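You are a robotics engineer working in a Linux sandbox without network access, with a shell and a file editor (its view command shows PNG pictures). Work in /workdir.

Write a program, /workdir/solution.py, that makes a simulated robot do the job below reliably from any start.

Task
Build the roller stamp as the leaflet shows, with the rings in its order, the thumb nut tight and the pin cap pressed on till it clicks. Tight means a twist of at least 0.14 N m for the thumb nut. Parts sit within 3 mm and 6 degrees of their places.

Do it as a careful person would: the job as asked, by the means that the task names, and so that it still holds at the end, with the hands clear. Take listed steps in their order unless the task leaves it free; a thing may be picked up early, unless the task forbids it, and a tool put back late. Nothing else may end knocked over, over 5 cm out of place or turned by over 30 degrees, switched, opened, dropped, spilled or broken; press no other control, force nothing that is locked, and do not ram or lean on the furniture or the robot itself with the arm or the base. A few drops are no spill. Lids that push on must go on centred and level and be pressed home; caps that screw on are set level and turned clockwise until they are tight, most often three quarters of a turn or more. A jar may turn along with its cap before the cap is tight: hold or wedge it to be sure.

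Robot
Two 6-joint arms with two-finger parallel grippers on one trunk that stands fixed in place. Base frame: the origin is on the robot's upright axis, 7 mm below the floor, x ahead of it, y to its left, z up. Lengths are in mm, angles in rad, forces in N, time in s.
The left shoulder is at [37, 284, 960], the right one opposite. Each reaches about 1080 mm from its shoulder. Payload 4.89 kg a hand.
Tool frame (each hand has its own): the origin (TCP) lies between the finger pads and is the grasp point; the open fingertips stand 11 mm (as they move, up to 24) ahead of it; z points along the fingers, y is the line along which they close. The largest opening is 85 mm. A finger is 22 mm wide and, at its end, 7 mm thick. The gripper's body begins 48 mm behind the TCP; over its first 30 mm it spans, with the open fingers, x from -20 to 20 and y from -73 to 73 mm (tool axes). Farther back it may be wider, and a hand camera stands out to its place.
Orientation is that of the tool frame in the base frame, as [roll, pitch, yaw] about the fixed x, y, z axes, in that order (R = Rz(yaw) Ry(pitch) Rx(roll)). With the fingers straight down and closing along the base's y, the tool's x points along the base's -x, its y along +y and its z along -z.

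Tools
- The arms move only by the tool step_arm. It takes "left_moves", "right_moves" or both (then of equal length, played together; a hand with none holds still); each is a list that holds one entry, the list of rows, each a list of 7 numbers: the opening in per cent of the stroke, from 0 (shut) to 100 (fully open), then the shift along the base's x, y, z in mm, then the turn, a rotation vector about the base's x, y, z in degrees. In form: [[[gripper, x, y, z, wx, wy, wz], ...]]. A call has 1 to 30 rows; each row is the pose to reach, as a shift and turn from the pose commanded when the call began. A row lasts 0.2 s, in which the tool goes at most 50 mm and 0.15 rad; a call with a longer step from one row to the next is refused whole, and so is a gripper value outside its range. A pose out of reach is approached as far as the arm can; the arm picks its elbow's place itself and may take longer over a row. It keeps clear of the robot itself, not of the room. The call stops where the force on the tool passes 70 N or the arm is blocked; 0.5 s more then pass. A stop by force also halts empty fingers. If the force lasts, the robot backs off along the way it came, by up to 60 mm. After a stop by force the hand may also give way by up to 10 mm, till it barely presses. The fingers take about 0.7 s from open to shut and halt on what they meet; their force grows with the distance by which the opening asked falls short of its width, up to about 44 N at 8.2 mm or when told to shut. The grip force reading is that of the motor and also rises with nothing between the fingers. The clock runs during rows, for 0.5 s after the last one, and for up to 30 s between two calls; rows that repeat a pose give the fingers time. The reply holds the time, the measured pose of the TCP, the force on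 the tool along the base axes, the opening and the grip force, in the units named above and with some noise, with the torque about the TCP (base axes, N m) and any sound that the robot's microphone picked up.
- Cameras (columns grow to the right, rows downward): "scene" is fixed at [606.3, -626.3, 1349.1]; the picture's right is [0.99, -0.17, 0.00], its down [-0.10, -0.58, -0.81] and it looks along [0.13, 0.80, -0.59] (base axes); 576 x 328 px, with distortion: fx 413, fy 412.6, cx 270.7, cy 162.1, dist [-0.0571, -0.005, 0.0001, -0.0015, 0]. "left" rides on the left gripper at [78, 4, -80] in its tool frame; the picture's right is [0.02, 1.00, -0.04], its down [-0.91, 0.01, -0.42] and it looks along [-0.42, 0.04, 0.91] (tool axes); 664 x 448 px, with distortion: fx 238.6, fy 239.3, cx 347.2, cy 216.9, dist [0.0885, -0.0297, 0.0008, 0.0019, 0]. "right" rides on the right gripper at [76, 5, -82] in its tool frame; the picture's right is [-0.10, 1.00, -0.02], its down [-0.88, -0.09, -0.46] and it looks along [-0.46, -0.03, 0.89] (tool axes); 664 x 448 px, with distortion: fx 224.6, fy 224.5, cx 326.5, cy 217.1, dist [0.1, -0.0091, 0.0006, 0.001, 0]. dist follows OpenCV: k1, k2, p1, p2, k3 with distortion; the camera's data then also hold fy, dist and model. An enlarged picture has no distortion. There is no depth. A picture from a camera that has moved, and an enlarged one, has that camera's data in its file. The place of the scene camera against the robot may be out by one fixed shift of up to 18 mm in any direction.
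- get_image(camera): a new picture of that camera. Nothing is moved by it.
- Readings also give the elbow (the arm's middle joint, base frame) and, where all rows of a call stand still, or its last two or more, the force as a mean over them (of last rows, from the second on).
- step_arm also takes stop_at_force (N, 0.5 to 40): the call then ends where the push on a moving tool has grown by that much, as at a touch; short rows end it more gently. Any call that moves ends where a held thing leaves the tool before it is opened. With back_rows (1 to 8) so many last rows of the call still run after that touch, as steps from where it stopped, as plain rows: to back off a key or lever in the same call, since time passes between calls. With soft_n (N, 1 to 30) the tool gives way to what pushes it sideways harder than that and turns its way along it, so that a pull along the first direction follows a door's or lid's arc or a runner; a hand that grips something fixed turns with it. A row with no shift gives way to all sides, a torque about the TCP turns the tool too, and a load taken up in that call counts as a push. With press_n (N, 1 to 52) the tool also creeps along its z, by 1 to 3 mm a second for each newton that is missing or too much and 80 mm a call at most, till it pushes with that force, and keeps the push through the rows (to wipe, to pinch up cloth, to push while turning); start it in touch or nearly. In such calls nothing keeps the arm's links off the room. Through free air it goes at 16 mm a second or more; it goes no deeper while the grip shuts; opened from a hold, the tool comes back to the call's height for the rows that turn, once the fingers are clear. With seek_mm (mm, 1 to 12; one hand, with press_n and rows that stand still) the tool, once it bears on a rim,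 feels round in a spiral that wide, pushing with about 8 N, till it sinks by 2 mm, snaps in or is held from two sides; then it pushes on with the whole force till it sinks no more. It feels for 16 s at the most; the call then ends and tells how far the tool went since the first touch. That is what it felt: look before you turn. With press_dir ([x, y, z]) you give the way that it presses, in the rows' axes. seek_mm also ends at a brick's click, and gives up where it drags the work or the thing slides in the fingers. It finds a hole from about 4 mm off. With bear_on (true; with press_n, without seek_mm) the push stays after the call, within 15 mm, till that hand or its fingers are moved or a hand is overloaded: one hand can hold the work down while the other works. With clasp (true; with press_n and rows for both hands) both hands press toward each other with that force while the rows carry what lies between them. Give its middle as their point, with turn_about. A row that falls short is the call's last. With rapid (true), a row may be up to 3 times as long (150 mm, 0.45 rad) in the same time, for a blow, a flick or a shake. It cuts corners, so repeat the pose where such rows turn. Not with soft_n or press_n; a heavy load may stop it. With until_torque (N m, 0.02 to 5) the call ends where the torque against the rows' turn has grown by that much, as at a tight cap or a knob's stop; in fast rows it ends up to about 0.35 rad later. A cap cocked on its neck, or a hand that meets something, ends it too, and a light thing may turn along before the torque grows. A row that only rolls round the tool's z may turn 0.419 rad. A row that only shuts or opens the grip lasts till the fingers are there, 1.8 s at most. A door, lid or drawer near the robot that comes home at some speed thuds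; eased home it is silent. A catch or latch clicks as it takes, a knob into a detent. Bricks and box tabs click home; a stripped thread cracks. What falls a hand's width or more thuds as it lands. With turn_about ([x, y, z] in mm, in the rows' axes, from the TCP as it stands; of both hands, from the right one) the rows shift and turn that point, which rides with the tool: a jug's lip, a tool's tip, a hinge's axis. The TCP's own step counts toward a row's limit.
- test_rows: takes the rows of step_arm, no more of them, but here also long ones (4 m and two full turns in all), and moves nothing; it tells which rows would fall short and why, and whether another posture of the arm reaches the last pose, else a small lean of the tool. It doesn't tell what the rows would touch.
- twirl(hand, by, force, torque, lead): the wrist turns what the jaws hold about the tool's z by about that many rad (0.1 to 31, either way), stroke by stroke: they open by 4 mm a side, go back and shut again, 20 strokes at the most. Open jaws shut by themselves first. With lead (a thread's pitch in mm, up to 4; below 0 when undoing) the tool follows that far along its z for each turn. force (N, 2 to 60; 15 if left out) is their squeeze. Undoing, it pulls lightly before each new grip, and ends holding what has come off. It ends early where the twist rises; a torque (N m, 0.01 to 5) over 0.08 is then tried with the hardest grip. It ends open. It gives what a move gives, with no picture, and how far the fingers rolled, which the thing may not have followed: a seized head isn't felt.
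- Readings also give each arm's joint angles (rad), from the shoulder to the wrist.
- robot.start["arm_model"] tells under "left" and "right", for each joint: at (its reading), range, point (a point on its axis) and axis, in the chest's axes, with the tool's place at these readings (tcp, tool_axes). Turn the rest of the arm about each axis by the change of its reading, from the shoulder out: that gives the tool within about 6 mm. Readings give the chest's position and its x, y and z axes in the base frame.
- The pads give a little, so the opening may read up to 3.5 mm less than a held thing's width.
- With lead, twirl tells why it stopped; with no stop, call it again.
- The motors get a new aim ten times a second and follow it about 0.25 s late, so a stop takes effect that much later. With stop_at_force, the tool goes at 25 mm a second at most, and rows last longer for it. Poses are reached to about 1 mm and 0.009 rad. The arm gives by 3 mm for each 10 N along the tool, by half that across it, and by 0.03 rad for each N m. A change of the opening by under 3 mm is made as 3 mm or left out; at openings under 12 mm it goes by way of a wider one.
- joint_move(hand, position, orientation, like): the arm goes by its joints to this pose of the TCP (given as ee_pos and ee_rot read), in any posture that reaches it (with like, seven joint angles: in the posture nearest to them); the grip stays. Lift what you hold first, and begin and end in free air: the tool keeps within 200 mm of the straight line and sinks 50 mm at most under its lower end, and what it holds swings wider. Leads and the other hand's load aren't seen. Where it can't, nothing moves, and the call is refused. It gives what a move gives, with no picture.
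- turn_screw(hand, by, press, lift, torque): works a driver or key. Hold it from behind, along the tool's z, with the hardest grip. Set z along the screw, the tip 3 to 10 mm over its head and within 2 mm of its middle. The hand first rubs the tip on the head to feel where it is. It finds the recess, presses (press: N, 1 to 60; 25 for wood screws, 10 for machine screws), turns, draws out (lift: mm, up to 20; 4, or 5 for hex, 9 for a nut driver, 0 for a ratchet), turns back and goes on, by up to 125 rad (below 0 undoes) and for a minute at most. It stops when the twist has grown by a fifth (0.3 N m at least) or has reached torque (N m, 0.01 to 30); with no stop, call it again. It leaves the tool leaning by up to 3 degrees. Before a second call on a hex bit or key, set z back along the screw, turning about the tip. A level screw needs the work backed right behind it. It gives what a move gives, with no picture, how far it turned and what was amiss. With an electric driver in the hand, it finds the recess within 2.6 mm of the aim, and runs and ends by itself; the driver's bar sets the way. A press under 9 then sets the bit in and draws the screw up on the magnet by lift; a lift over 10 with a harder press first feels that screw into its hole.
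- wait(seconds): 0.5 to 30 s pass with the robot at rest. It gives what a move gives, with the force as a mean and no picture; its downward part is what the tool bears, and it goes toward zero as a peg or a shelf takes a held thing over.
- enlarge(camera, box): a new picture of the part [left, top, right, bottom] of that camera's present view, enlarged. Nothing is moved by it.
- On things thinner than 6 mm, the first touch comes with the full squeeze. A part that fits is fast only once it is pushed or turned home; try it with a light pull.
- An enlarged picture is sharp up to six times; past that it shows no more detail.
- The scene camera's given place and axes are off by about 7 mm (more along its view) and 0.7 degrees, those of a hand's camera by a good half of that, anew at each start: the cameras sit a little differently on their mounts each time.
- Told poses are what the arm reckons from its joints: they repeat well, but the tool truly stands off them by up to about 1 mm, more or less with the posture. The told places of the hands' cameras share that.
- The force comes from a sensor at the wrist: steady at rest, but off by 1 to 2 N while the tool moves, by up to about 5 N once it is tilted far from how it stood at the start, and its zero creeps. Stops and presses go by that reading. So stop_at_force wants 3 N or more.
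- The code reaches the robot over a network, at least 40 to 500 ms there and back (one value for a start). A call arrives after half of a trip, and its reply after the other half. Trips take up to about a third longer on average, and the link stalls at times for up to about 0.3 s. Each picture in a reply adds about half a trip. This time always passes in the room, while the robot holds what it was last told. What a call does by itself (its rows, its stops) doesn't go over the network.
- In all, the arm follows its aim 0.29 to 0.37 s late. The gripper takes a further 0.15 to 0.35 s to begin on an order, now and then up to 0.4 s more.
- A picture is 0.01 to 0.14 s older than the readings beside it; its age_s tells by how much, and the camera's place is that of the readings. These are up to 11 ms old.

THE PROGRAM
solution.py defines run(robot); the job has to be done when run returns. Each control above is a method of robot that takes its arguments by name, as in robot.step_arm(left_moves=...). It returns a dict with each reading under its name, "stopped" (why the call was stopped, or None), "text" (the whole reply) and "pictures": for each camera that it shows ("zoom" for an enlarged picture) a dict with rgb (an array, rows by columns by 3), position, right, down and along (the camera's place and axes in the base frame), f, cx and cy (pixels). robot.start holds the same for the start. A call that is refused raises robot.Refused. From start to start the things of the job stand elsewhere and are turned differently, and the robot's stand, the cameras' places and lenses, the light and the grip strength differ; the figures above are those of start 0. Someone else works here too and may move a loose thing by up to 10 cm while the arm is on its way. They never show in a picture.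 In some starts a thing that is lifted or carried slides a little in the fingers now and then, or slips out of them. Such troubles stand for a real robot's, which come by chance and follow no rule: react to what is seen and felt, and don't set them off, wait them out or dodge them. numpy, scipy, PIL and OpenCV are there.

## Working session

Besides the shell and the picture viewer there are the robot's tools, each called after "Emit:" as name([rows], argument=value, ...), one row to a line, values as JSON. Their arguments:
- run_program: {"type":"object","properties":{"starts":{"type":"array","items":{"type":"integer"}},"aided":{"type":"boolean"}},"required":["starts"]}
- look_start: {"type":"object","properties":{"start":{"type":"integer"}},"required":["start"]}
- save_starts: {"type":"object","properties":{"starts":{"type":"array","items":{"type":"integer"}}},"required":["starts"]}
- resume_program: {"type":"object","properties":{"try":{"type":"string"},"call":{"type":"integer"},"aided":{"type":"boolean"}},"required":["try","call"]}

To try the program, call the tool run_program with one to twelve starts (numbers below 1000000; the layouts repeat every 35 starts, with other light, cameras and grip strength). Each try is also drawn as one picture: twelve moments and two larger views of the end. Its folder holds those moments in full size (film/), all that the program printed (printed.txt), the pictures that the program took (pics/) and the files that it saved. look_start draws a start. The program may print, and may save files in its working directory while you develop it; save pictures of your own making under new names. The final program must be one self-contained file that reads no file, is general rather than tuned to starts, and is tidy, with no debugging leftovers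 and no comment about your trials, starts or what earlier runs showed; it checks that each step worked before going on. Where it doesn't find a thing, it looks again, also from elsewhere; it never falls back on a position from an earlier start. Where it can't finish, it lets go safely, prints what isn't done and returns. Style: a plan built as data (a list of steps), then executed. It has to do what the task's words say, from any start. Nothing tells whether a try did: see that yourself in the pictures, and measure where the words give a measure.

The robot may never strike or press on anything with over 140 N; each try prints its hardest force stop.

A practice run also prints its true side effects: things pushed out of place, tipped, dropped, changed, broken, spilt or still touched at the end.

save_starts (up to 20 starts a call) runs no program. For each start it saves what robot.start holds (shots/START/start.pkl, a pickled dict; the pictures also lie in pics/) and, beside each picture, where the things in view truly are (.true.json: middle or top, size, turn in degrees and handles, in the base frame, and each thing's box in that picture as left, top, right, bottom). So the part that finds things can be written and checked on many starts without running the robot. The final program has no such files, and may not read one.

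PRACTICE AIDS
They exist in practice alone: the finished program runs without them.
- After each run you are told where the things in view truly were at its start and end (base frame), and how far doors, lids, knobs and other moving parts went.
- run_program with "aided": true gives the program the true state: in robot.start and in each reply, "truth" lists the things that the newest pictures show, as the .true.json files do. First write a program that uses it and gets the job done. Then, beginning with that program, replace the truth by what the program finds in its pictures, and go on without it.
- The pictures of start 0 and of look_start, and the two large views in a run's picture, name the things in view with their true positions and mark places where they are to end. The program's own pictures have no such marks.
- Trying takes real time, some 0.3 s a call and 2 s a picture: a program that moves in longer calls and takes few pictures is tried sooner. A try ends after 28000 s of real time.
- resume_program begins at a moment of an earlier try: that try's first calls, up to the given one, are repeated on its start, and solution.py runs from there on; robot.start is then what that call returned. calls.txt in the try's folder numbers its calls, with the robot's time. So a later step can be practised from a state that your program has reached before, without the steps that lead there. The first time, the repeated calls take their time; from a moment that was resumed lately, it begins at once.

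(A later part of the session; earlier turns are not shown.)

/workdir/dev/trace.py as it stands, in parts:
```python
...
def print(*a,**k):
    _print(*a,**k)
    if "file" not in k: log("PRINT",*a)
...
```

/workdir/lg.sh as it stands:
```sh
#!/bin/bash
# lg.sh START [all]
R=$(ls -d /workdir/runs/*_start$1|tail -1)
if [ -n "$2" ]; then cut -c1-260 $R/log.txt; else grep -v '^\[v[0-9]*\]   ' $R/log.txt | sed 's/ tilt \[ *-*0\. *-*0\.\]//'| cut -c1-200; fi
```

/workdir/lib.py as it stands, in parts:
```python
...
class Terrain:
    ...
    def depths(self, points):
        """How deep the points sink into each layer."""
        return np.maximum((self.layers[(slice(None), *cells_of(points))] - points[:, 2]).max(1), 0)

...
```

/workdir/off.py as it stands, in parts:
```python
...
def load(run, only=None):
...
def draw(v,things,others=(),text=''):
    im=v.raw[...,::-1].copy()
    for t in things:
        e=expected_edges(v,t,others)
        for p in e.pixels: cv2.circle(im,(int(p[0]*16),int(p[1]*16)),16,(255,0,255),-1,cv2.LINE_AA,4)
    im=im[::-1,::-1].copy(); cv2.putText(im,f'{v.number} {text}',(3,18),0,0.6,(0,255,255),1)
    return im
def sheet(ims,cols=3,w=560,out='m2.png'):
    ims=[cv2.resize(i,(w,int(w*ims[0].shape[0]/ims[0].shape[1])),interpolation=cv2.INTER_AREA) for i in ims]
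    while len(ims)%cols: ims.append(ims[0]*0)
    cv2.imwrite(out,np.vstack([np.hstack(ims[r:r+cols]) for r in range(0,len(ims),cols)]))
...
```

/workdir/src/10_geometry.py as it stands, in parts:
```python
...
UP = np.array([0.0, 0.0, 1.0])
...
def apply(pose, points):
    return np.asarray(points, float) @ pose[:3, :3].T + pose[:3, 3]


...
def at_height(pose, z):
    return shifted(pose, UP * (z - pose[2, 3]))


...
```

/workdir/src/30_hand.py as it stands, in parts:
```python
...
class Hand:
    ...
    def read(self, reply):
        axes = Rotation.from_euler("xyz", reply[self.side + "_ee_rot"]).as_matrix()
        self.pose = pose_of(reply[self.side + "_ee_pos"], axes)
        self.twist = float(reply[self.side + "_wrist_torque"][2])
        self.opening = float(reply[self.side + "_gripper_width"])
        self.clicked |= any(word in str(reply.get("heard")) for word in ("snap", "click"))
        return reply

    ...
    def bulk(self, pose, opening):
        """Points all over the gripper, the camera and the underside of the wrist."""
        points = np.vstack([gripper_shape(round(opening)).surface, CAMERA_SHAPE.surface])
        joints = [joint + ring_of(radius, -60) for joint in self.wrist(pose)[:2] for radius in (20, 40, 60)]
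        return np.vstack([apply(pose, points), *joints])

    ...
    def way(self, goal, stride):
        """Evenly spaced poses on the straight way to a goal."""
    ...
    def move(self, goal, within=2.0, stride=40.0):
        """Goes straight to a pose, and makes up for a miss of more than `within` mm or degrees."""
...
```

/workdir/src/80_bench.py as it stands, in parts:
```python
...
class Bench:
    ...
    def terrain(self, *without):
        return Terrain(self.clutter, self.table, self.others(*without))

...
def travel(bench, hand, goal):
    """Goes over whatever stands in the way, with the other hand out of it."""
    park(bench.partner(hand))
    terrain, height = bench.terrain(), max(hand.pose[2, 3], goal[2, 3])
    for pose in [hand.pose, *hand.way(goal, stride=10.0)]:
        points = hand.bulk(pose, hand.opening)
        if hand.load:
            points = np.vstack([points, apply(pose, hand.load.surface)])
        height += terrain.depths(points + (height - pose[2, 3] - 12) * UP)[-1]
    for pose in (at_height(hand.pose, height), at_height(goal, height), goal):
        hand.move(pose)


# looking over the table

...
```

```bash
cd /workdir && python - <<'E'
import re
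p='src/80_bench.py'; s=open(p).read()
old=s[s.index('    terrain, height = bench.terrain(), max(hand.pose'):s.index('# looking over the table')]
new='''    terrain, height = bench.terrain(), goal[2, 3]
    for pose in [hand.pose, *hand.way(goal, stride=10.0)]:
        points = hand.bulk(pose, hand.opening)
        if hand.load:
            points = np.vstack([points, apply(pose, hand.load.surface)])
        height += terrain.depths(points + (height - pose[2, 3] - 12) * UP)[-1]
    for pose in (at_height(hand.pose, max(height, hand.pose[2, 3])), at_height(goal, height), goal):
        hand.move(pose)


'''
open(p,'w').write(s.replace(old,new))
E
./lg.sh 33 | sed -n '/===== 3/,/===== 12/p' | cut -c1-190
```

```text
[v14] ===== 3 put the hub on the axle call 33 real 55
[v14] transfer hub ('left', '[798.67 135.97 790.19] yaw 163.2', '[742.05 -12.81 798.02] yaw 90.0 tilt [0. 0.]', 'awk 0.1 6.3')
[v15] look_closely hub [799.05 135.84 741.29] yaw -14.3  sup 0.789  TRUE [799. 137.] z [740.0, 789.0] yaw -74.0
[v16] look_closely hub [799.06 136.   741.16] yaw -14.3  sup 0.856  TRUE [799. 137.] z [740.0, 789.0] yaw -74.0
[v17] look_closely handle [742.48 -13.06 741.06] yaw 106.3  sup 0.614  TRUE [742.46 -13.22] z [740.0, 816.0] yaw 106.0
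[v18] look_at_mounted handle [742.49 -13.01 741.4 ] yaw 106.3  sup 0.754  TRUE [742.46 -13.22] z [740.0, 816.0] yaw 106.0
[v19] look_at_load hub [742.66 -40.63 837.01] yaw -90.0 tilt [-0.18  0.33]  sup 0.955 in hand [ 0.17  0.08 47.39] TRUE [742. -41.] z [836.0, 885.0] yaw -150.0
[v19] slid True [0.23 0.32 1.18]
[v20] look_closely handle [742.41 -13.06 741.42] yaw 106.3  sup 0.691  TRUE [742.46 -13.22] z [740.0, 816.0] yaw 106.0
[v21] is_seated hub [742.72 -13.08 749.88] yaw 30.4 tilt [-0.09  0.17]  sup 0.76  TRUE [742. -13.] z [748.0, 797.0] yaw -150.0
[v21] seated True [-0.1  -0.3   1.41]
[v21] ===== 4 put ring 1 on the hub call 55 real 85
[v21] transfer blue ring ('right', '[ 740.25 -309.74  765.45] yaw 148.1', '[742.41 -13.06 776.7 ] yaw -89.6 tilt [0. 0.]', 'awk 0.6 1.4')
[v22] look_closely blue ring [ 740.23 -308.82  741.63] yaw 32.6  sup 0.963  TRUE [ 741. -309.] z [740.0, 751.0] yaw -27.0
[v23] look_closely blue ring [ 740.2  -308.79  741.4 ] yaw 32.4  sup 0.951  TRUE [ 741. -309.] z [740.0, 751.0] yaw -27.0
[v23] PRINT Setback in the step 'put ring 1 on the hub': the right hand was stopped: stopped in row 4 (right hand): the held thing left the tool; the commanded pose is now the measured one.
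[v24] look_closely handle [741.65 -12.79 742.08] yaw 106.5  sup 0.73  TRUE [742.46 -13.22] z [740.0, 816.0] yaw 106.0
[v25] is_seated blue ring [743.23 -11.44 752.68] yaw 40.0 tilt [ 0.01 -0.01]  sup 0.136  TRUE [ 757. -235.] z [740.0, 751.0] yaw -13.0
[v26] is_seated blue ring [740.89 -17.56 755.54] yaw 30.0 tilt [-2.52 -0.42]  sup 0.325  TRUE [ 757. -235.] z [740.0, 751.0] yaw -13.0
[v26] seated False [-4.34  2.06  2.9 ]
[v32] stock: table 740.543 scale 1.005 true 1.009 missing set() unsure {'blue ring'}
[v32] found blue ring [ 756.31 -235.62  740.81] yaw -5.9 up 1.0 TRUE [ 757. -235.] z [740.0, 751.0] yaw -13.0
[v32] transfer blue ring ('right', '[ 756.31 -235.62  765.54] yaw -165.9', '[741.65 -12.79 777.36] yaw -69.4 tilt [0. 0.]', 'awk 0.2 1.8')
[v33] resting_pose blue ring [ 755.86 -235.4   741.99] yaw -12.5 tilt [0.02 0.03]  sup 0.945  TRUE [ 757. -235.] z [740.0, 751.0] yaw -13.0
[v33] resting_pose blue ring [ 746.49 -240.19  764.34] yaw 137.5 tilt [38.73 42.23] up 0.0 sup 0.216  TRUE [ 757. -235.] z [740.0, 751.0] yaw -13.0
[v33] resting_pose blue ring [ 755.86 -235.4   741.98] yaw -12.8 tilt [0.01 0.04]  sup 0.942  TRUE [ 757. -235.] z [740.0, 751.0] yaw -13.0
[v33] look_closely blue ring [ 755.86 -235.4   741.99] yaw -13.1 tilt [0.02 0.03]  sup 0.942  TRUE [ 757. -235.] z [740.0, 751.0] yaw -13.0
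[v34] look_closely blue ring [ 755.87 -235.34  741.58] yaw -13.1 tilt [0.02 0.03]  sup 0.96  TRUE [ 757. -235.] z [740.0, 751.0] yaw -13.0
[v35] look_closely handle [742.67 -12.59 740.97] yaw 106.1  sup 0.72  TRUE [742.46 -13.22] z [740.0, 816.0] yaw 106.0
[v36] look_at_mounted hub [742.81 -12.99 748.94] yaw 30.3  sup 0.814  TRUE [742. -13.] z [748.0, 797.0] yaw -150.0
[v37] look_at_load blue ring [732.26  14.81 836.19] yaw 90.5 tilt [ 0.12 -0.07]  sup 0.878 in hand [-0.79 -0.01 25.21] TRUE [732.  15.] z [834.0, 846.0] yaw 90.0
[v37] slid True [-0.34 -0.7   1.43]
[v38] look_closely handle [743.02 -12.68 740.82] yaw 106.1  sup 0.641  TRUE [742.46 -13.22] z [740.0, 816.0] yaw 106.0
[v39] is_seated blue ring [742.94 -13.61 753.76] yaw 29.3 tilt [ 0.02 -0.26]  sup 0.93  TRUE [742. -13.] z [752.0, 764.0] yaw 90.0
[v40] is_seated blue ring [743.16 -14.08 754.83] yaw 29.9 tilt [0.07 0.37]  sup 0.916  TRUE [742. -13.] z [752.0, 764.0] yaw 90.0
[v40] seated False [-1.38  0.25  3.45]
[v40] PRINT Setback in the step 'put ring 1 on the hub': the blue ring does not sit in its place.
[v40] transfer blue ring ('left', '[743.17 -14.05 779.56] yaw 89.9', '[743.  -12.8 776.1] yaw 90.3 tilt [0.06 0.37]', 'awk 1.4 1.4')
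[v41] look_closely blue ring [741.98 -12.47 754.5 ] yaw 31.6 tilt [0.06 0.37]  sup 0.919  TRUE [742. -13.] z [752.0, 764.0] yaw 90.0
[v42] look_closely blue ring [742.12 -12.23 753.86] yaw 30.9 tilt [0.02 0.37]  sup 0.927  TRUE [742. -13.] z [752.0, 764.0] yaw 90.0
[v43] look_closely handle [742.38 -13.   741.71] yaw 106.3  sup 0.685  TRUE [742.46 -13.22] z [740.0, 816.0] yaw 106.0
[v44] look_at_mounted hub [742.44 -13.21 749.39] yaw 31.0  sup 0.75  TRUE [742. -13.] z [748.0, 797.0] yaw -150.0
[v45] look_at_load blue ring [742.94 -41.63 833.63] yaw 29.2 tilt [-0.38 -0.44]  sup 0.921 in hand [-1.11  0.04 26.17] TRUE [743. -42.] z [832.0, 844.0] yaw 89.0 tilt 1
[v45] slid True [-0.11 -0.36  1.53]
[v46] look_closely handle [741.91 -13.33 741.35] yaw 106.4  sup 0.575  TRUE [742.46 -13.22] z [740.0, 816.0] yaw 106.0
[v47] is_seated blue ring [742.1  -13.73 753.66] yaw 24.0 tilt [-0.06  0.22]  sup 0.861  TRUE [742. -14.] z [752.0, 764.0] yaw 91.0
[v47] seated True [-0.44 -0.07  1.75]
[v47] ===== 5 put ring 2 on the hub call 145 real 225
[v47] transfer green ring None
[v47] transfer green ring ('left', '[890.32  79.54 764.79] yaw 168.8 tilt [ 9.76 -1.94]', '[791.87  91.14 764.98] yaw 160.0 tilt [ 9.35 -3.4 ]', 'awk 2.5 1.4')
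[v48] look_closely green ring [893.74  79.36 741.38] yaw -14.0  sup 0.954  TRUE [894.  80.] z [740.0, 751.0] yaw -14.0
[v49] look_closely green ring [893.47  79.37 741.02] yaw -13.9  sup 0.943  TRUE [894.  80.] z [740.0, 751.0] yaw -14.0
[v49] transfer green ring ('left', '[794.96  89.8  765.96] yaw 180.0', '[741.73 -13.39 787.68] yaw 111.1 tilt [0.51 0.18]', 'awk 0.3 1.0')
[v50] look_closely green ring [795.41  89.52 741.46] yaw -19.9 tilt [0.01 0.55]  sup 0.948  TRUE [796.  90.] z [740.0, 751.0] yaw -20.0
[v51] look_closely green ring [795.02  89.63 741.31] yaw -20.1 tilt [0.02 0.55]  sup 0.907  TRUE [796.  90.] z [740.0, 751.0] yaw -20.0
[v51] PRINT Setback in the step 'put ring 2 on the hub': the left hand was stopped: stopped in row 8 (left hand): the held thing left the tool; the commanded pose is now the measured one.
[v52] look_closely handle [741.27 -13.39 741.93] yaw 106.9  sup 0.683  TRUE [742.46 -13.22] z [740.0, 816.0] yaw 106.0
[v53] is_seated green ring [739.05 -13.72 763.14] yaw 10.6 tilt [-0.13  0.03]  sup 0.454  TRUE [838.  45.] z [740.0, 752.0] yaw -92.0 tilt 180
[v54] is_seated green ring [736.51 -15.66 765.71] yaw 30.3 tilt [3.98 2.27]  sup 0.561  TRUE [838.  45.] z [740.0, 752.0] yaw -92.0 tilt 180
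[v54] seated False [-0.78  5.19  2.16]
[v60] stock: table 740.543 scale 1.005 true 1.009 missing set() unsure {'green ring'}
[v60] found green ring [837.24  44.06 741.  ] yaw 23.3 up 1.0 TRUE [838.  45.] z [740.0, 752.0] yaw -92.0 tilt 180
[v60] transfer green ring ('left', '[837.24  44.06 765.73] yaw 103.3', '[741.27 -13.39 788.26] yaw 111.6 tilt [0. 0.]', 'awk 2.6 0.9')
[v61] resting_pose green ring [838.36  44.93 741.23] yaw 27.9 tilt [-0.08  0.21]  sup 0.955  TRUE [838.  45.] z [740.0, 752.0] yaw -92.0 tilt 180
[v61] resting_pose green ring [837.93  44.1  763.96] yaw -152.2 tilt [-26.68  50.7 ] up -0.0 sup 0.217  TRUE [838.  45.] z [740.0, 752.0] yaw -92.0 tilt 180
[v61] resting_pose green ring [838.36  44.93 741.21] yaw 27.6 tilt [-0.09  0.22]  sup 0.949  TRUE [838.  45.] z [740.0, 752.0] yaw -92.0 tilt 180
[v61] look_closely green ring [838.35  44.94 741.24] yaw 28.0 tilt [-0.06  0.21]  sup 0.956  TRUE [838.  45.] z [740.0, 752.0] yaw -92.0 tilt 180
[v62] look_closely green ring [837.98  44.78 740.92] yaw 27.8 tilt [-0.06  0.21]  sup 0.912  TRUE [838.  45.] z [740.0, 752.0] yaw -92.0 tilt 180
[v63] look_closely handle [742.02 -13.7  741.79] yaw 105.8  sup 0.661  TRUE [742.46 -13.22] z [740.0, 816.0] yaw 106.0
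[v64] look_at_mounted hub [742.18 -13.86 749.36] yaw 31.1  sup 0.907  TRUE [742. -13.] z [748.0, 797.0] yaw -149.0
[v65] look_at_load green ring [752.18 -39.79 834.97] yaw 30.9 tilt [-0.21  0.25]  sup 0.906 in hand [-0.21  0.04 25.43] TRUE [752. -39.] z [834.0, 845.0] yaw -89.0 tilt 180
[v65] SETBACK in slide_on the left hand was stopped: stopped in row 1 (left hand): the held thing left the tool; the commanded pose is now the measured one support 0.906
[v65] PRINT Setback in the step 'put ring 2 on the hub': the left hand was stopped: stopped in row 1 (left hand): the held thing left the tool; the commanded pose is now the measured one.
[v66] look_closely handle [740.88 -13.1  742.42] yaw 105.3  sup 0.548  TRUE [742.46 -13.22] z [740.0, 816.0] yaw 106.0
[v67] is_seated green ring [738.82 -13.55 763.83] yaw 36.0 tilt [-0.02 -0.09]  sup 0.349  TRUE [741. -14.] z [791.0, 809.0] yaw -69.0 tilt 174
[v68] is_seated green ring [740.04 -13.71 796.4 ] yaw 51.1 tilt [-3.29 -4.1 ]  sup 0.945  TRUE [741. -14.] z [791.0, 809.0] yaw -69.0 tilt 174
[v68] seated False [-0.36  0.96 32.22]
[v68] transfer green ring ('left', '[739.73 -14.1  821.1 ] yaw 131.0', '[742.4  -12.2  788.67] yaw 110.6 tilt [-4.52 -2.69]', 'awk 0.6 2.6')
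[v69] look_closely green ring [741.06 -13.9  795.86] yaw 50.8 tilt [-3.31 -4.09]  sup 0.969  TRUE [741. -14.] z [791.0, 809.0] yaw -69.0 tilt 174
[v70] look_closely green ring [741.18 -13.8  795.37] yaw 50.5 tilt [-3.34 -4.06]  sup 0.935  TRUE [741. -14.] z [791.0, 809.0] yaw -69.0 tilt 174
[v71] look_closely handle [741.92 -13.68 741.57] yaw 106.0  sup 0.735  TRUE [742.46 -13.22] z [740.0, 816.0] yaw 106.0
[v72] look_at_mounted hub [742.01 -13.63 749.24] yaw 31.4  sup 0.942  TRUE [742. -13.] z [748.0, 797.0] yaw -149.0
[v73] look_at_load green ring [751.53 -39.8  834.96] yaw 31.4 tilt [-5.21 -1.83]  sup 0.884 in hand [-0.69  0.81 26.04] TRUE [751. -40.] z [832.0, 847.0] yaw -89.0 tilt 176
[v73] slid True [0.31 0.2  0.79]
[v74] look_closely handle [742.09 -13.43 741.31] yaw 106.3  sup 0.612  TRUE [742.46 -13.22] z [740.0, 816.0] yaw 106.0
[v75] is_seated green ring [742.25 -13.73 764.52] yaw 40.0 tilt [-0.07  0.23]  sup 0.898  TRUE [742. -13.] z [764.0, 775.0] yaw -89.0 tilt 180
[v75] seated True [-0.33 -0.06  1.61]
[v75] ===== 6 put ring 3 on the hub call 245 real 376
[v75] transfer yellow ring ('right', '[ 793.61 -163.08  765.48] yaw 135.6', '[742.09 -13.43 798.69] yaw -88.3 tilt [0. 0.]', 'awk 1.1 1.4')
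[v76] look_closely yellow ring [ 793.38 -161.66  741.57] yaw 14.2  sup 0.943  TRUE [ 794. -163.] z [740.0, 751.0] yaw -106.0
[v77] look_closely yellow ring [ 793.49 -161.71  741.48] yaw 14.1  sup 0.969  TRUE [ 794. -163.] z [740.0, 751.0] yaw -106.0
[v78] look_closely handle [742.57 -13.78 741.88] yaw 106.3  sup 0.758  TRUE [742.46 -13.22] z [740.0, 816.0] yaw 106.0
[v79] look_at_mounted hub [742.17 -13.75 749.38] yaw 31.3  sup 0.924  TRUE [742. -13.] z [748.0, 797.0] yaw -149.0
[v80] look_at_load yellow ring [741.76  15.16 834.35] yaw 151.9 tilt [0.41 0.09]  sup 0.907 in hand [-0.71 -0.02 24.65] TRUE [742.  16.] z [833.0, 845.0] yaw 32.0
[v80] slid True [ 0.12 -0.28  0.75]
[v81] look_closely handle [742.37 -13.39 740.93] yaw 106.2  sup 0.687  TRUE [742.46 -13.22] z [740.0, 816.0] yaw 106.0
[v82] is_seated yellow ring [742.44 -14.27 776.12] yaw 31.4 tilt [-0.06 -0.17]  sup 0.94  TRUE [742. -13.] z [775.0, 786.0] yaw 31.0
[v83] is_seated yellow ring [742.48 -14.66 776.79] yaw 31.1 tilt [-0.09  0.35]  sup 0.948  TRUE [742. -13.] z [775.0, 786.0] yaw 31.0
[v83] seated False [-1.25  0.24  3.19]
[v83] PRINT Setback in the step 'put ring 3 on the hub': the yellow ring does not sit in its place.
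[v83] transfer yellow ring ('left', '[742.48 -14.63 801.52] yaw 151.1', '[742.28 -13.48 798.31] yaw 91.2 tilt [0.26 0.25]', 'awk 0.2 1.4')
[v84] look_closely yellow ring [741.81 -14.07 776.04] yaw 30.4 tilt [-0.08  0.35]  sup 0.956  TRUE [742. -13.] z [775.0, 786.0] yaw 31.0
[v85] look_closely yellow ring [741.84 -13.87 775.44] yaw 31.1 tilt [-0.09  0.35]  sup 0.914  TRUE [742. -13.] z [775.0, 786.0] yaw 31.0
[v86] look_closely handle [742.21 -13.3  741.77] yaw 106.7  sup 0.687  TRUE [742.46 -13.22] z [740.0, 816.0] yaw 106.0
[v87] look_at_mounted hub [742.26 -13.69 749.34] yaw 31.4  sup 0.884  TRUE [742. -13.] z [748.0, 797.0] yaw -149.0
[v88] look_at_load yellow ring [742.9  -41.46 834.17] yaw -28.6 tilt [ 0.21 -0.14]  sup 0.954 in hand [-0.06 -0.04 24.73] TRUE [743. -41.] z [833.0, 845.0] yaw -29.0
[v88] slid True [0.75 0.41 0.61]
[v89] look_closely handle [742.22 -13.66 741.63] yaw 106.4  sup 0.609  TRUE [742.46 -13.22] z [740.0, 816.0] yaw 106.0
[v90] is_seated yellow ring [742.82 -14.2  775.75] yaw 36.0 tilt [-0.04  0.23]  sup 0.925  TRUE [743. -14.] z [775.0, 786.0] yaw -29.0
[v90] seated True [-0.68 -0.42  1.45]
[v90] ===== 7 put ring 4 on the hub call 298 real 449
[v90] transfer red ring None
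[v90] transfer red ring ('left', '[974.61  99.82 764.18] yaw -144.4 tilt [29.95 21.43]', '[787.23  96.52 764.38] yaw 140.0 tilt [ 28.21 -23.67]', 'awk 12.7 5.5')
[v91] look_closely red ring [983.06 105.12 740.92] yaw 22.8  sup 0.994  TRUE [983. 107.] z [740.0, 751.0] yaw 83.0
[v92] look_closely red ring [982.85 105.32 740.3 ] yaw 23.4  sup 0.976  TRUE [983. 107.] z [740.0, 751.0] yaw 83.0
[v92] transfer red ring ('left', '[795.5   89.26 765.87] yaw 140.4', '[742.13 -13.8  810.06] yaw 111.1 tilt [0.28 0.41]', 'awk 0.5 1.1')
[v93] look_closely red ring [796.14  88.49 741.27] yaw -59.7 tilt [0.02 0.49]  sup 0.92  TRUE [796.  89.] z [740.0, 751.0] yaw 0.0
[v94] look_closely red ring [795.91  88.92 741.01] yaw -59.8 tilt [0.03 0.49]  sup 0.943  TRUE [796.  89.] z [740.0, 751.0] yaw 0.0
[v95] look_closely handle [742.54 -13.99 741.17] yaw 106.3  sup 0.631  TRUE [742.46 -13.22] z [740.0, 816.0] yaw 106.0
[v96] look_at_mounted hub [742.65 -14.21 748.59] yaw 31.1  sup 0.836  TRUE [742. -14.] z [748.0, 797.0] yaw -149.0
[v97] look_at_load red ring [751.8  -39.91 835.32] yaw -88.7 tilt [ 0.31 -0.19]  sup 0.951 in hand [ 0.07 -0.04 24.78] TRUE [752. -40.] z [834.0, 846.0] yaw -29.0
[v97] slid True [0.21 0.38 1.46]
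[v98] look_closely handle [742.38 -14.01 741.32] yaw 106.2  sup 0.594  TRUE [742.46 -13.22] z [740.0, 816.0] yaw 106.0
[v99] is_seated red ring [742.56 -14.39 786.9 ] yaw 31.3 tilt [-0.08  0.3 ]  sup 0.934  TRUE [743. -14.] z [786.0, 797.0] yaw -29.0
[v99] seated True [-0.41 -0.06  1.86]
[v99] ===== 8 put the side disc on the axle call 335 real 501
[v99] transfer side disc ('left', '[736.56 161.08 765.09] yaw 165.0', '[742.38 -14.01 821.74] yaw 135.0 tilt [0. 0.]', 'awk 0.1 0.6')
[v100] look_closely side disc [737.12 161.47 741.01] yaw -0.0  sup 1.0  TRUE [737. 162.] z [740.0, 748.0] yaw -92.0
[v101] look_closely side disc [736.59 161.44 740.82] yaw -0.0  sup 0.952  TRUE [737. 162.] z [740.0, 748.0] yaw -92.0
[v102] look_closely handle [742.54 -14.22 740.94] yaw 105.9  sup 0.622  TRUE [742.46 -13.22] z [740.0, 816.0] yaw 106.0
[v103] look_at_mounted handle [742.38 -14.07 741.03] yaw 105.7  sup 0.818  TRUE [742.46 -13.22] z [740.0, 816.0] yaw 106.0
[v104] look_at_load side disc [761.86 -34.15 835.08] yaw -30.2 tilt [0.29 0.21]  sup 0.966 in hand [-0.29 -0.05 25.72] TRUE [762. -33.] z [835.0, 843.0] yaw -122.0
[v104] slid True [0.03 0.23 0.59]
[v105] look_closely handle [742.52 -13.95 740.99] yaw 105.9  sup 0.593  TRUE [742.46 -13.22] z [740.0, 816.0] yaw 106.0
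[v106] is_seated side disc [742.28 -13.87 797.72] yaw -0.0 tilt [-0.07  0.04]  sup 0.98  TRUE [742. -13.] z [797.0, 805.0] yaw -123.0
[v106] seated True [0.14 0.21 0.96]
[v106] ===== 9 set the thumb nut on the thread call 360 real 529
[v106] transfer thumb nut None
[v106] transfer thumb nut ('left', '[925.93  -4.86 768.15] yaw 164.9 tilt [18.92 -5.11]', '[792.38  90.7  768.74] yaw 165.0 tilt [18.93 -5.07]', 'awk 4.5 2.5')
[v107] look_closely thumb nut [929.24  -5.63 740.24] yaw -0.1  sup 0.952  TRUE [929.  -5.] z [740.0, 754.0] yaw 11.0
[v108] look_closely thumb nut [928.65  -5.36 740.41] yaw -0.1  sup 0.88  TRUE [929.  -5.] z [740.0, 754.0] yaw 11.0
[v108] transfer thumb nut ('left', '[795.12  89.97 768.45] yaw 164.3', '[742.36 -13.79 839.29] yaw 150.0 tilt [ 0.46 -0.46]', 'awk 0.0 0.5')
[v109] look_closely thumb nut [796.09  89.57 740.31] yaw -0.3 tilt [ 0.56 -0.33]  sup 0.824  TRUE [796.  90.] z [740.0, 754.0] yaw 10.0
[v110] look_closely thumb nut [795.86  89.49 740.37] yaw -0.3 tilt [ 0.56 -0.33]  sup 0.851  TRUE [796.  90.] z [740.0, 754.0] yaw 10.0
[v111] look_closely handle [742.11 -14.11 741.77] yaw 105.8  sup 0.671  TRUE [742.46 -13.22] z [740.0, 816.0] yaw 106.0
[v112] look_at_mounted handle [742.14 -14.01 741.3 ] yaw 105.4  sup 0.743  TRUE [742.46 -13.22] z [740.0, 816.0] yaw 106.0
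[v113] look_at_load thumb nut [767.46 -27.96 833.81] yaw -15.2 tilt [-0.84  0.36]  sup 0.924 in hand [-0.78  0.05 28.6 ] TRUE [767. -27.] z [834.0, 849.0] yaw -5.0
[v113] slid True [ 1.05 -1.01  1.17]
[v114] look_closely handle [742.6  -15.21 741.8 ] yaw 106.0  sup 0.616  TRUE [743.46 -14.22] z [740.0, 816.0] yaw 106.0
[v115] is_seated thumb nut [743.12 -15.2  813.15] yaw 0.0 tilt [-0.02 -0.07]  sup 0.893  TRUE [743. -14.] z [813.0, 828.0] yaw -5.0
[v115] seated True [-0.13 -0.5   1.02]
[v115] ===== 10 tighten the thumb nut call 395 real 580
[v116] look_closely handle [743.8  -14.92 741.76] yaw 106.0  sup 0.701  TRUE [743.46 -14.22] z [740.0, 816.0] yaw 106.0
[v117] look_closely handle [743.2  -15.14 743.04] yaw 107.0  sup 0.65  TRUE [743.46 -14.22] z [740.0, 816.0] yaw 106.0
[v118] look_at_mounted thumb nut [743.37 -14.73 813.27] yaw 1.0  sup 0.892  TRUE [743. -14.] z [813.0, 828.0] yaw -5.0
[v118] nut height 69.906
[v119] look_at_mounted thumb nut [743.47 -14.67 813.01] yaw 1.0  sup 0.853  TRUE [743. -14.] z [813.0, 827.0] yaw 55.0
[v119] nut height 69.645
[v120] look_at_mounted thumb nut [743.9  -15.18 812.64] yaw 1.0  sup 0.82  TRUE [743. -14.] z [812.0, 826.0] yaw 115.0
[v120] nut height 69.276
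[v121] look_at_mounted thumb nut [744.11 -15.3  812.17] yaw 1.3  sup 0.805  TRUE [743. -14.] z [811.0, 825.0] yaw 175.0
[v121] nut height 68.811
[v122] look_at_mounted thumb nut [744.21 -15.73 811.58] yaw 1.3  sup 0.78  TRUE [743. -14.] z [810.0, 824.0] yaw -125.0
[v122] nut height 68.23
[v123] look_at_mounted thumb nut [744.23 -16.13 811.13] yaw 3.3  sup 0.711  TRUE [743. -14.] z [809.0, 823.0] yaw -65.0
[v123] nut height 67.776
[v124] look_at_mounted thumb nut [744.5  -16.3  810.61] yaw 6.5  sup 0.647  TRUE [743. -14.] z [808.0, 823.0] yaw -5.0
[v124] nut height 67.264
[v125] look_at_mounted thumb nut [744.93 -16.44 810.22] yaw 3.7  sup 0.556  TRUE [743. -14.] z [808.0, 822.0] yaw 55.0
[v125] nut height 66.875
[v126] look_at_mounted thumb nut [745.29 -16.72 809.73] yaw 0.9  sup 0.538  TRUE [743. -14.] z [807.0, 821.0] yaw 115.0
[v126] nut height 66.386
[v127] look_at_mounted thumb nut [743.68 -12.93 809.71] yaw 0.9  sup 0.319  TRUE [746. -16.] z [806.0, 820.0] yaw -50.0
[v127] nut height 66.367
[v127] twist 0.2 grip 31.5 32.1
[v127] PRINT The thumb nut took a twist of 0.23 N m.
[v127] ===== 11 put the ink roller on the pin call 487 real 1151
[v127] transfer ink roller ('right', '[ 882.79 -210.04  792.43] yaw -179.6', '[732.15  20.99 802.24] yaw -75.0 tilt [0. 0.]', 'awk 1.2 15.1')
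[v128] look_closely ink roller [ 882.58 -209.77  740.92] yaw 0.3  sup 0.949  TRUE [ 883. -210.] z [740.0, 791.0] yaw 124.0
[v129] look_closely ink roller [ 882.57 -209.68  740.98] yaw 0.3  sup 0.934  TRUE [ 883. -210.] z [740.0, 791.0] yaw 124.0
[v130] look_closely handle [746.35 -16.95 741.3 ] yaw 105.4  sup 0.68  TRUE [745.98 -16.07] z [740.0, 816.0] yaw 105.0
[v131] look_at_mounted handle [746.31 -15.42 741.31] yaw 105.8  sup 0.886  TRUE [745.98 -16.07] z [740.0, 816.0] yaw 105.0
[v132] look_at_load ink roller [724.33  48.06 835.5 ] yaw 105.5 tilt [0.39 0.55]  sup 0.829 in hand [-0.07  0.33 53.  ] TRUE [725.  48.] z [835.0, 886.0] yaw -131.0 tilt 1
[v132] slid True [-0.24  0.53  0.36]
[v133] look_closely handle [746.26 -16.48 740.99] yaw 105.1  sup 0.568  TRUE [745.98 -16.07] z [740.0, 816.0] yaw 105.0
[v134] is_seated ink roller [736.1   20.81 749.31] yaw -0.0 tilt [-0.16  0.12]  sup 0.947  TRUE [736.  21.] z [748.0, 799.0] yaw -131.0
[v134] seated True [0.87 0.06 1.28]
[v134] ===== 12 set the pin cap on the pin call 511 real 1198
```

```bash
cd /workdir && cat off.py vf.py && python - <<'E'
import glob,json,collections
c=collections.Counter()
for f in glob.glob('shots/*/pics/*scene*.true.json')+glob.glob('shots/*/*scene*.true.json'):
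    d=json.load(open(f))
    L=d if isinstance(d,list) else d.get('things',d)
    for t in L: c[(t['name'],t.get('tilt',0))]+=1
print(sorted(c.items()))
E
ls runs | tail -5; ls runs/022_start24 | head -80 | tr '\n' ' '; ./lg.sh 24 | tail -32 | head -14
```

```text
from lib import *
import lib, pickle, glob
np.set_printoptions(suppress=True, precision=2, linewidth=200)
KIND={'roller stamp handle':'handle','roller hub':'hub','blue bone ring':'blue ring','red heart ring':'red ring','yellow paw ring':'yellow ring','green dot ring':'green ring','side disc':'side disc','ink roller':'ink roller','thumb nut':'thumb nut','pin cap':'pin cap'}
TRUE={v:k for k,v in KIND.items()}
class H: pass
def load(run, only=None):
    hands={}; views=[]
    for f in sorted(glob.glob(run+'/v*.pkl')):
        n=int(f[-7:-4])
        d=pickle.load(open(f,'rb'))
        if only is not None and not only(n,d['tag']): continue
        h=hands.setdefault(d['side'],H()); h.mount=d['mount']; h.opening=d['opening']; h.correction=d['correction']; h.side=d['side']; h.load=d.get('load') and Thing(KINDS[d['load'][0]].shape,*d['load'][1:])
        d['picture']['rgb']=cv2.imdecode(d['picture']['png'],1)
        v=View(d['picture'],h); v.tag=d['tag']; v.number=n; v.raw=d['picture']['rgb']; views.append(v)
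    try: T=[{t['name']:t for t in tr} for tr in pickle.load(open(run+'/truth.pkl','rb'))]
    except FileNotFoundError: T=None
    return views,hands,T
def draw(v,things,others=(),text=''):
    im=v.raw[...,::-1].copy()
    for t in things:
        e=expected_edges(v,t,others)
        for p in e.pixels: cv2.circle(im,(int(p[0]*16),int(p[1]*16)),16,(255,0,255),-1,cv2.LINE_AA,4)
    im=im[::-1,::-1].copy(); cv2.putText(im,f'{v.number} {text}',(3,18),0,0.6,(0,255,255),1)
    return im
def sheet(ims,cols=3,w=560,out='m2.png'):
    ims=[cv2.resize(i,(w,int(w*ims[0].shape[0]/ims[0].shape[1])),interpolation=cv2.INTER_AREA) for i in ims]
    while len(ims)%cols: ims.append(ims[0]*0)
    cv2.imwrite(out,np.vstack([np.hstack(ims[r:r+cols]) for r in range(0,len(ims),cols)]))
def true_thing(T,n,s=None):
    t=T[n]; s=s or T['roller stamp handle']['size'][0]/162.5
    p=np.array([*t['centre'][:2],t['foot_top_z'][0]]); R=spin(t['yaw'])
    if 'handle' in n: p=p+R[:,0]*30.7*s
    return Thing(KINDS[KIND[n]].shape,pose_of(p,R),s)
from off import *
import sys
run=sys.argv[1] if '/' in sys.argv[1] else sorted(glob.glob('runs/*_start'+sys.argv[1]))[-1]; ns=list(map(int,sys.argv[2:]))
F=pickle.load(open(run+'/fits.pkl','rb')); ims=[]
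for n in ns:
    v=load(run,lambda m,t:m==n)[0][0]
    f=[f for f in F if f[0]==n] or [f for f in F if f[0]<=n][-1:]
    ims.append(draw(v,[Thing(KINDS[x[1]].shape,x[2],x[3]) for x in f],text=' '.join(x[1] for x in f)))
sheet(ims,min(3,len(ims)),560)
[(('battery lamp', 0), 55), (('blue bone ring', 0), 55), (('green dot ring', 0), 55), (('green grass layer', 0), 18), (('ink roller', 0), 55), (('light box case', 0), 31), (('light box lid', 0), 36), (('pin cap', 0), 55), (('red heart ring', 0), 55), (('red kennel layer', 0), 21), (('roller hub', 0), 55), (('roller stamp handle', 0), 55), (('side disc', 0), 55), (('teal tree layer', 0), 9), (('thumb nut', 0), 55), (('white diffuser', 0), 2), (('yellow baby t-shirt', 0), 38), (('yellow paw ring', 0), 55)]
020_start2
021_start2
022_start1
022_start24
022_start33
calls.txt film film.png fits.pkl log.txt pics printed.txt solution.py state_1.pkl state_2.pkl state_3.pkl state_4.pkl v001.pkl v002.pkl v003.pkl v004.pkl v005.pkl v006.pkl v007.pkl v008.pkl v009.pkl v010.pkl v011.pkl v012.pkl v013.pkl v014.pkl v015.pkl v016.pkl v017.pkl v018.pkl v019.pkl v020.pkl v021.pkl v022.pkl v023.pkl v024.pkl v025.pkl v026.pkl v027.pkl v028.pkl v029.pkl v030.pkl v031.pkl v032.pkl v033.pkl v034.pkl v035.pkl v036.pkl v037.pkl v038.pkl v039.pkl v040.pkl v041.pkl v042.pkl v043.pkl v044.pkl v045.pkl v046.pkl v047.pkl v048.pkl v049.pkl v050.pkl v051.pkl v052.pkl v053.pkl v054.pkl v055.pkl v056.pkl v057.pkl v058.pkl v059.pkl v060.pkl v061.pkl v062.pkl v063.pkl v064.pkl v065.pkl v066.pkl v067.pkl v068.pkl [v61] PRINT Setback in the step 'put ring 1 on the hub': the red ring is no longer where it was.
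[v62] look_closely handle [719.17 -29.44 741.44] yaw 79.3  sup 0.558  TRUE [721.16 -30.29] z [740.0, 819.0] yaw 79.0
[v63] is_seated red ring [720.17 -30.97 752.6 ] yaw 12.0  sup 0.112  TRUE [723. -32.] z [781.0, 818.0] yaw 120.0 tilt 25
[v64] is_seated red ring [720.83 -30.55 795.01] yaw 58.4 tilt [-1.11 -2.21]  sup 0.437  TRUE [723. -32.] z [781.0, 818.0] yaw 120.0 tilt 25
[v64] seated False [-0.75 -1.76 40.79]
[v70] stock: table 740.459 scale 1.044 true 1.052 missing {'red ring'} unsure {'red ring'}
[v70] PRINT Setback in the step 'put ring 1 on the hub': the red ring is not to be seen.
[v71] look_closely handle [719.24 -29.6  741.32] yaw 79.3  sup 0.556  TRUE [721.16 -30.29] z [740.0, 819.0] yaw 79.0
[v72] is_seated red ring [720.52 -30.9  752.21] yaw 8.0 tilt [-0.04  0.03]  sup 0.112  TRUE [723. -32.] z [781.0, 818.0] yaw 120.0 tilt 25
[v73] is_seated red ring [722.04 -31.45 782.49] yaw 59.4 tilt [ 2.69 -2.4 ]  sup 0.431  TRUE [723. -32.] z [781.0, 818.0] yaw 120.0 tilt 25
[v73] seated False [-1.24 -2.96 28.91]
[v79] stock: table 740.459 scale 1.044 true 1.052 missing {'red ring'} unsure {'red ring'}
[v79] PRINT Setback in the step 'put ring 1 on the hub': the red ring is not to be seen.
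[v80] look_closely handle [719.4  -29.61 741.12] yaw 79.3  sup 0.547  TRUE [721.16 -30.29] z [740.0, 819.0] yaw 79.0
```

```bash
cd /workdir && python - <<'E'
from off import *
views,h,_=load('runs/022_start24',lambda n,t:n in (64,65,66,67,68,69,70,71,63))
sheet([draw(v,[]) for v in views],3,600)
E
```

```text
(no output)
```

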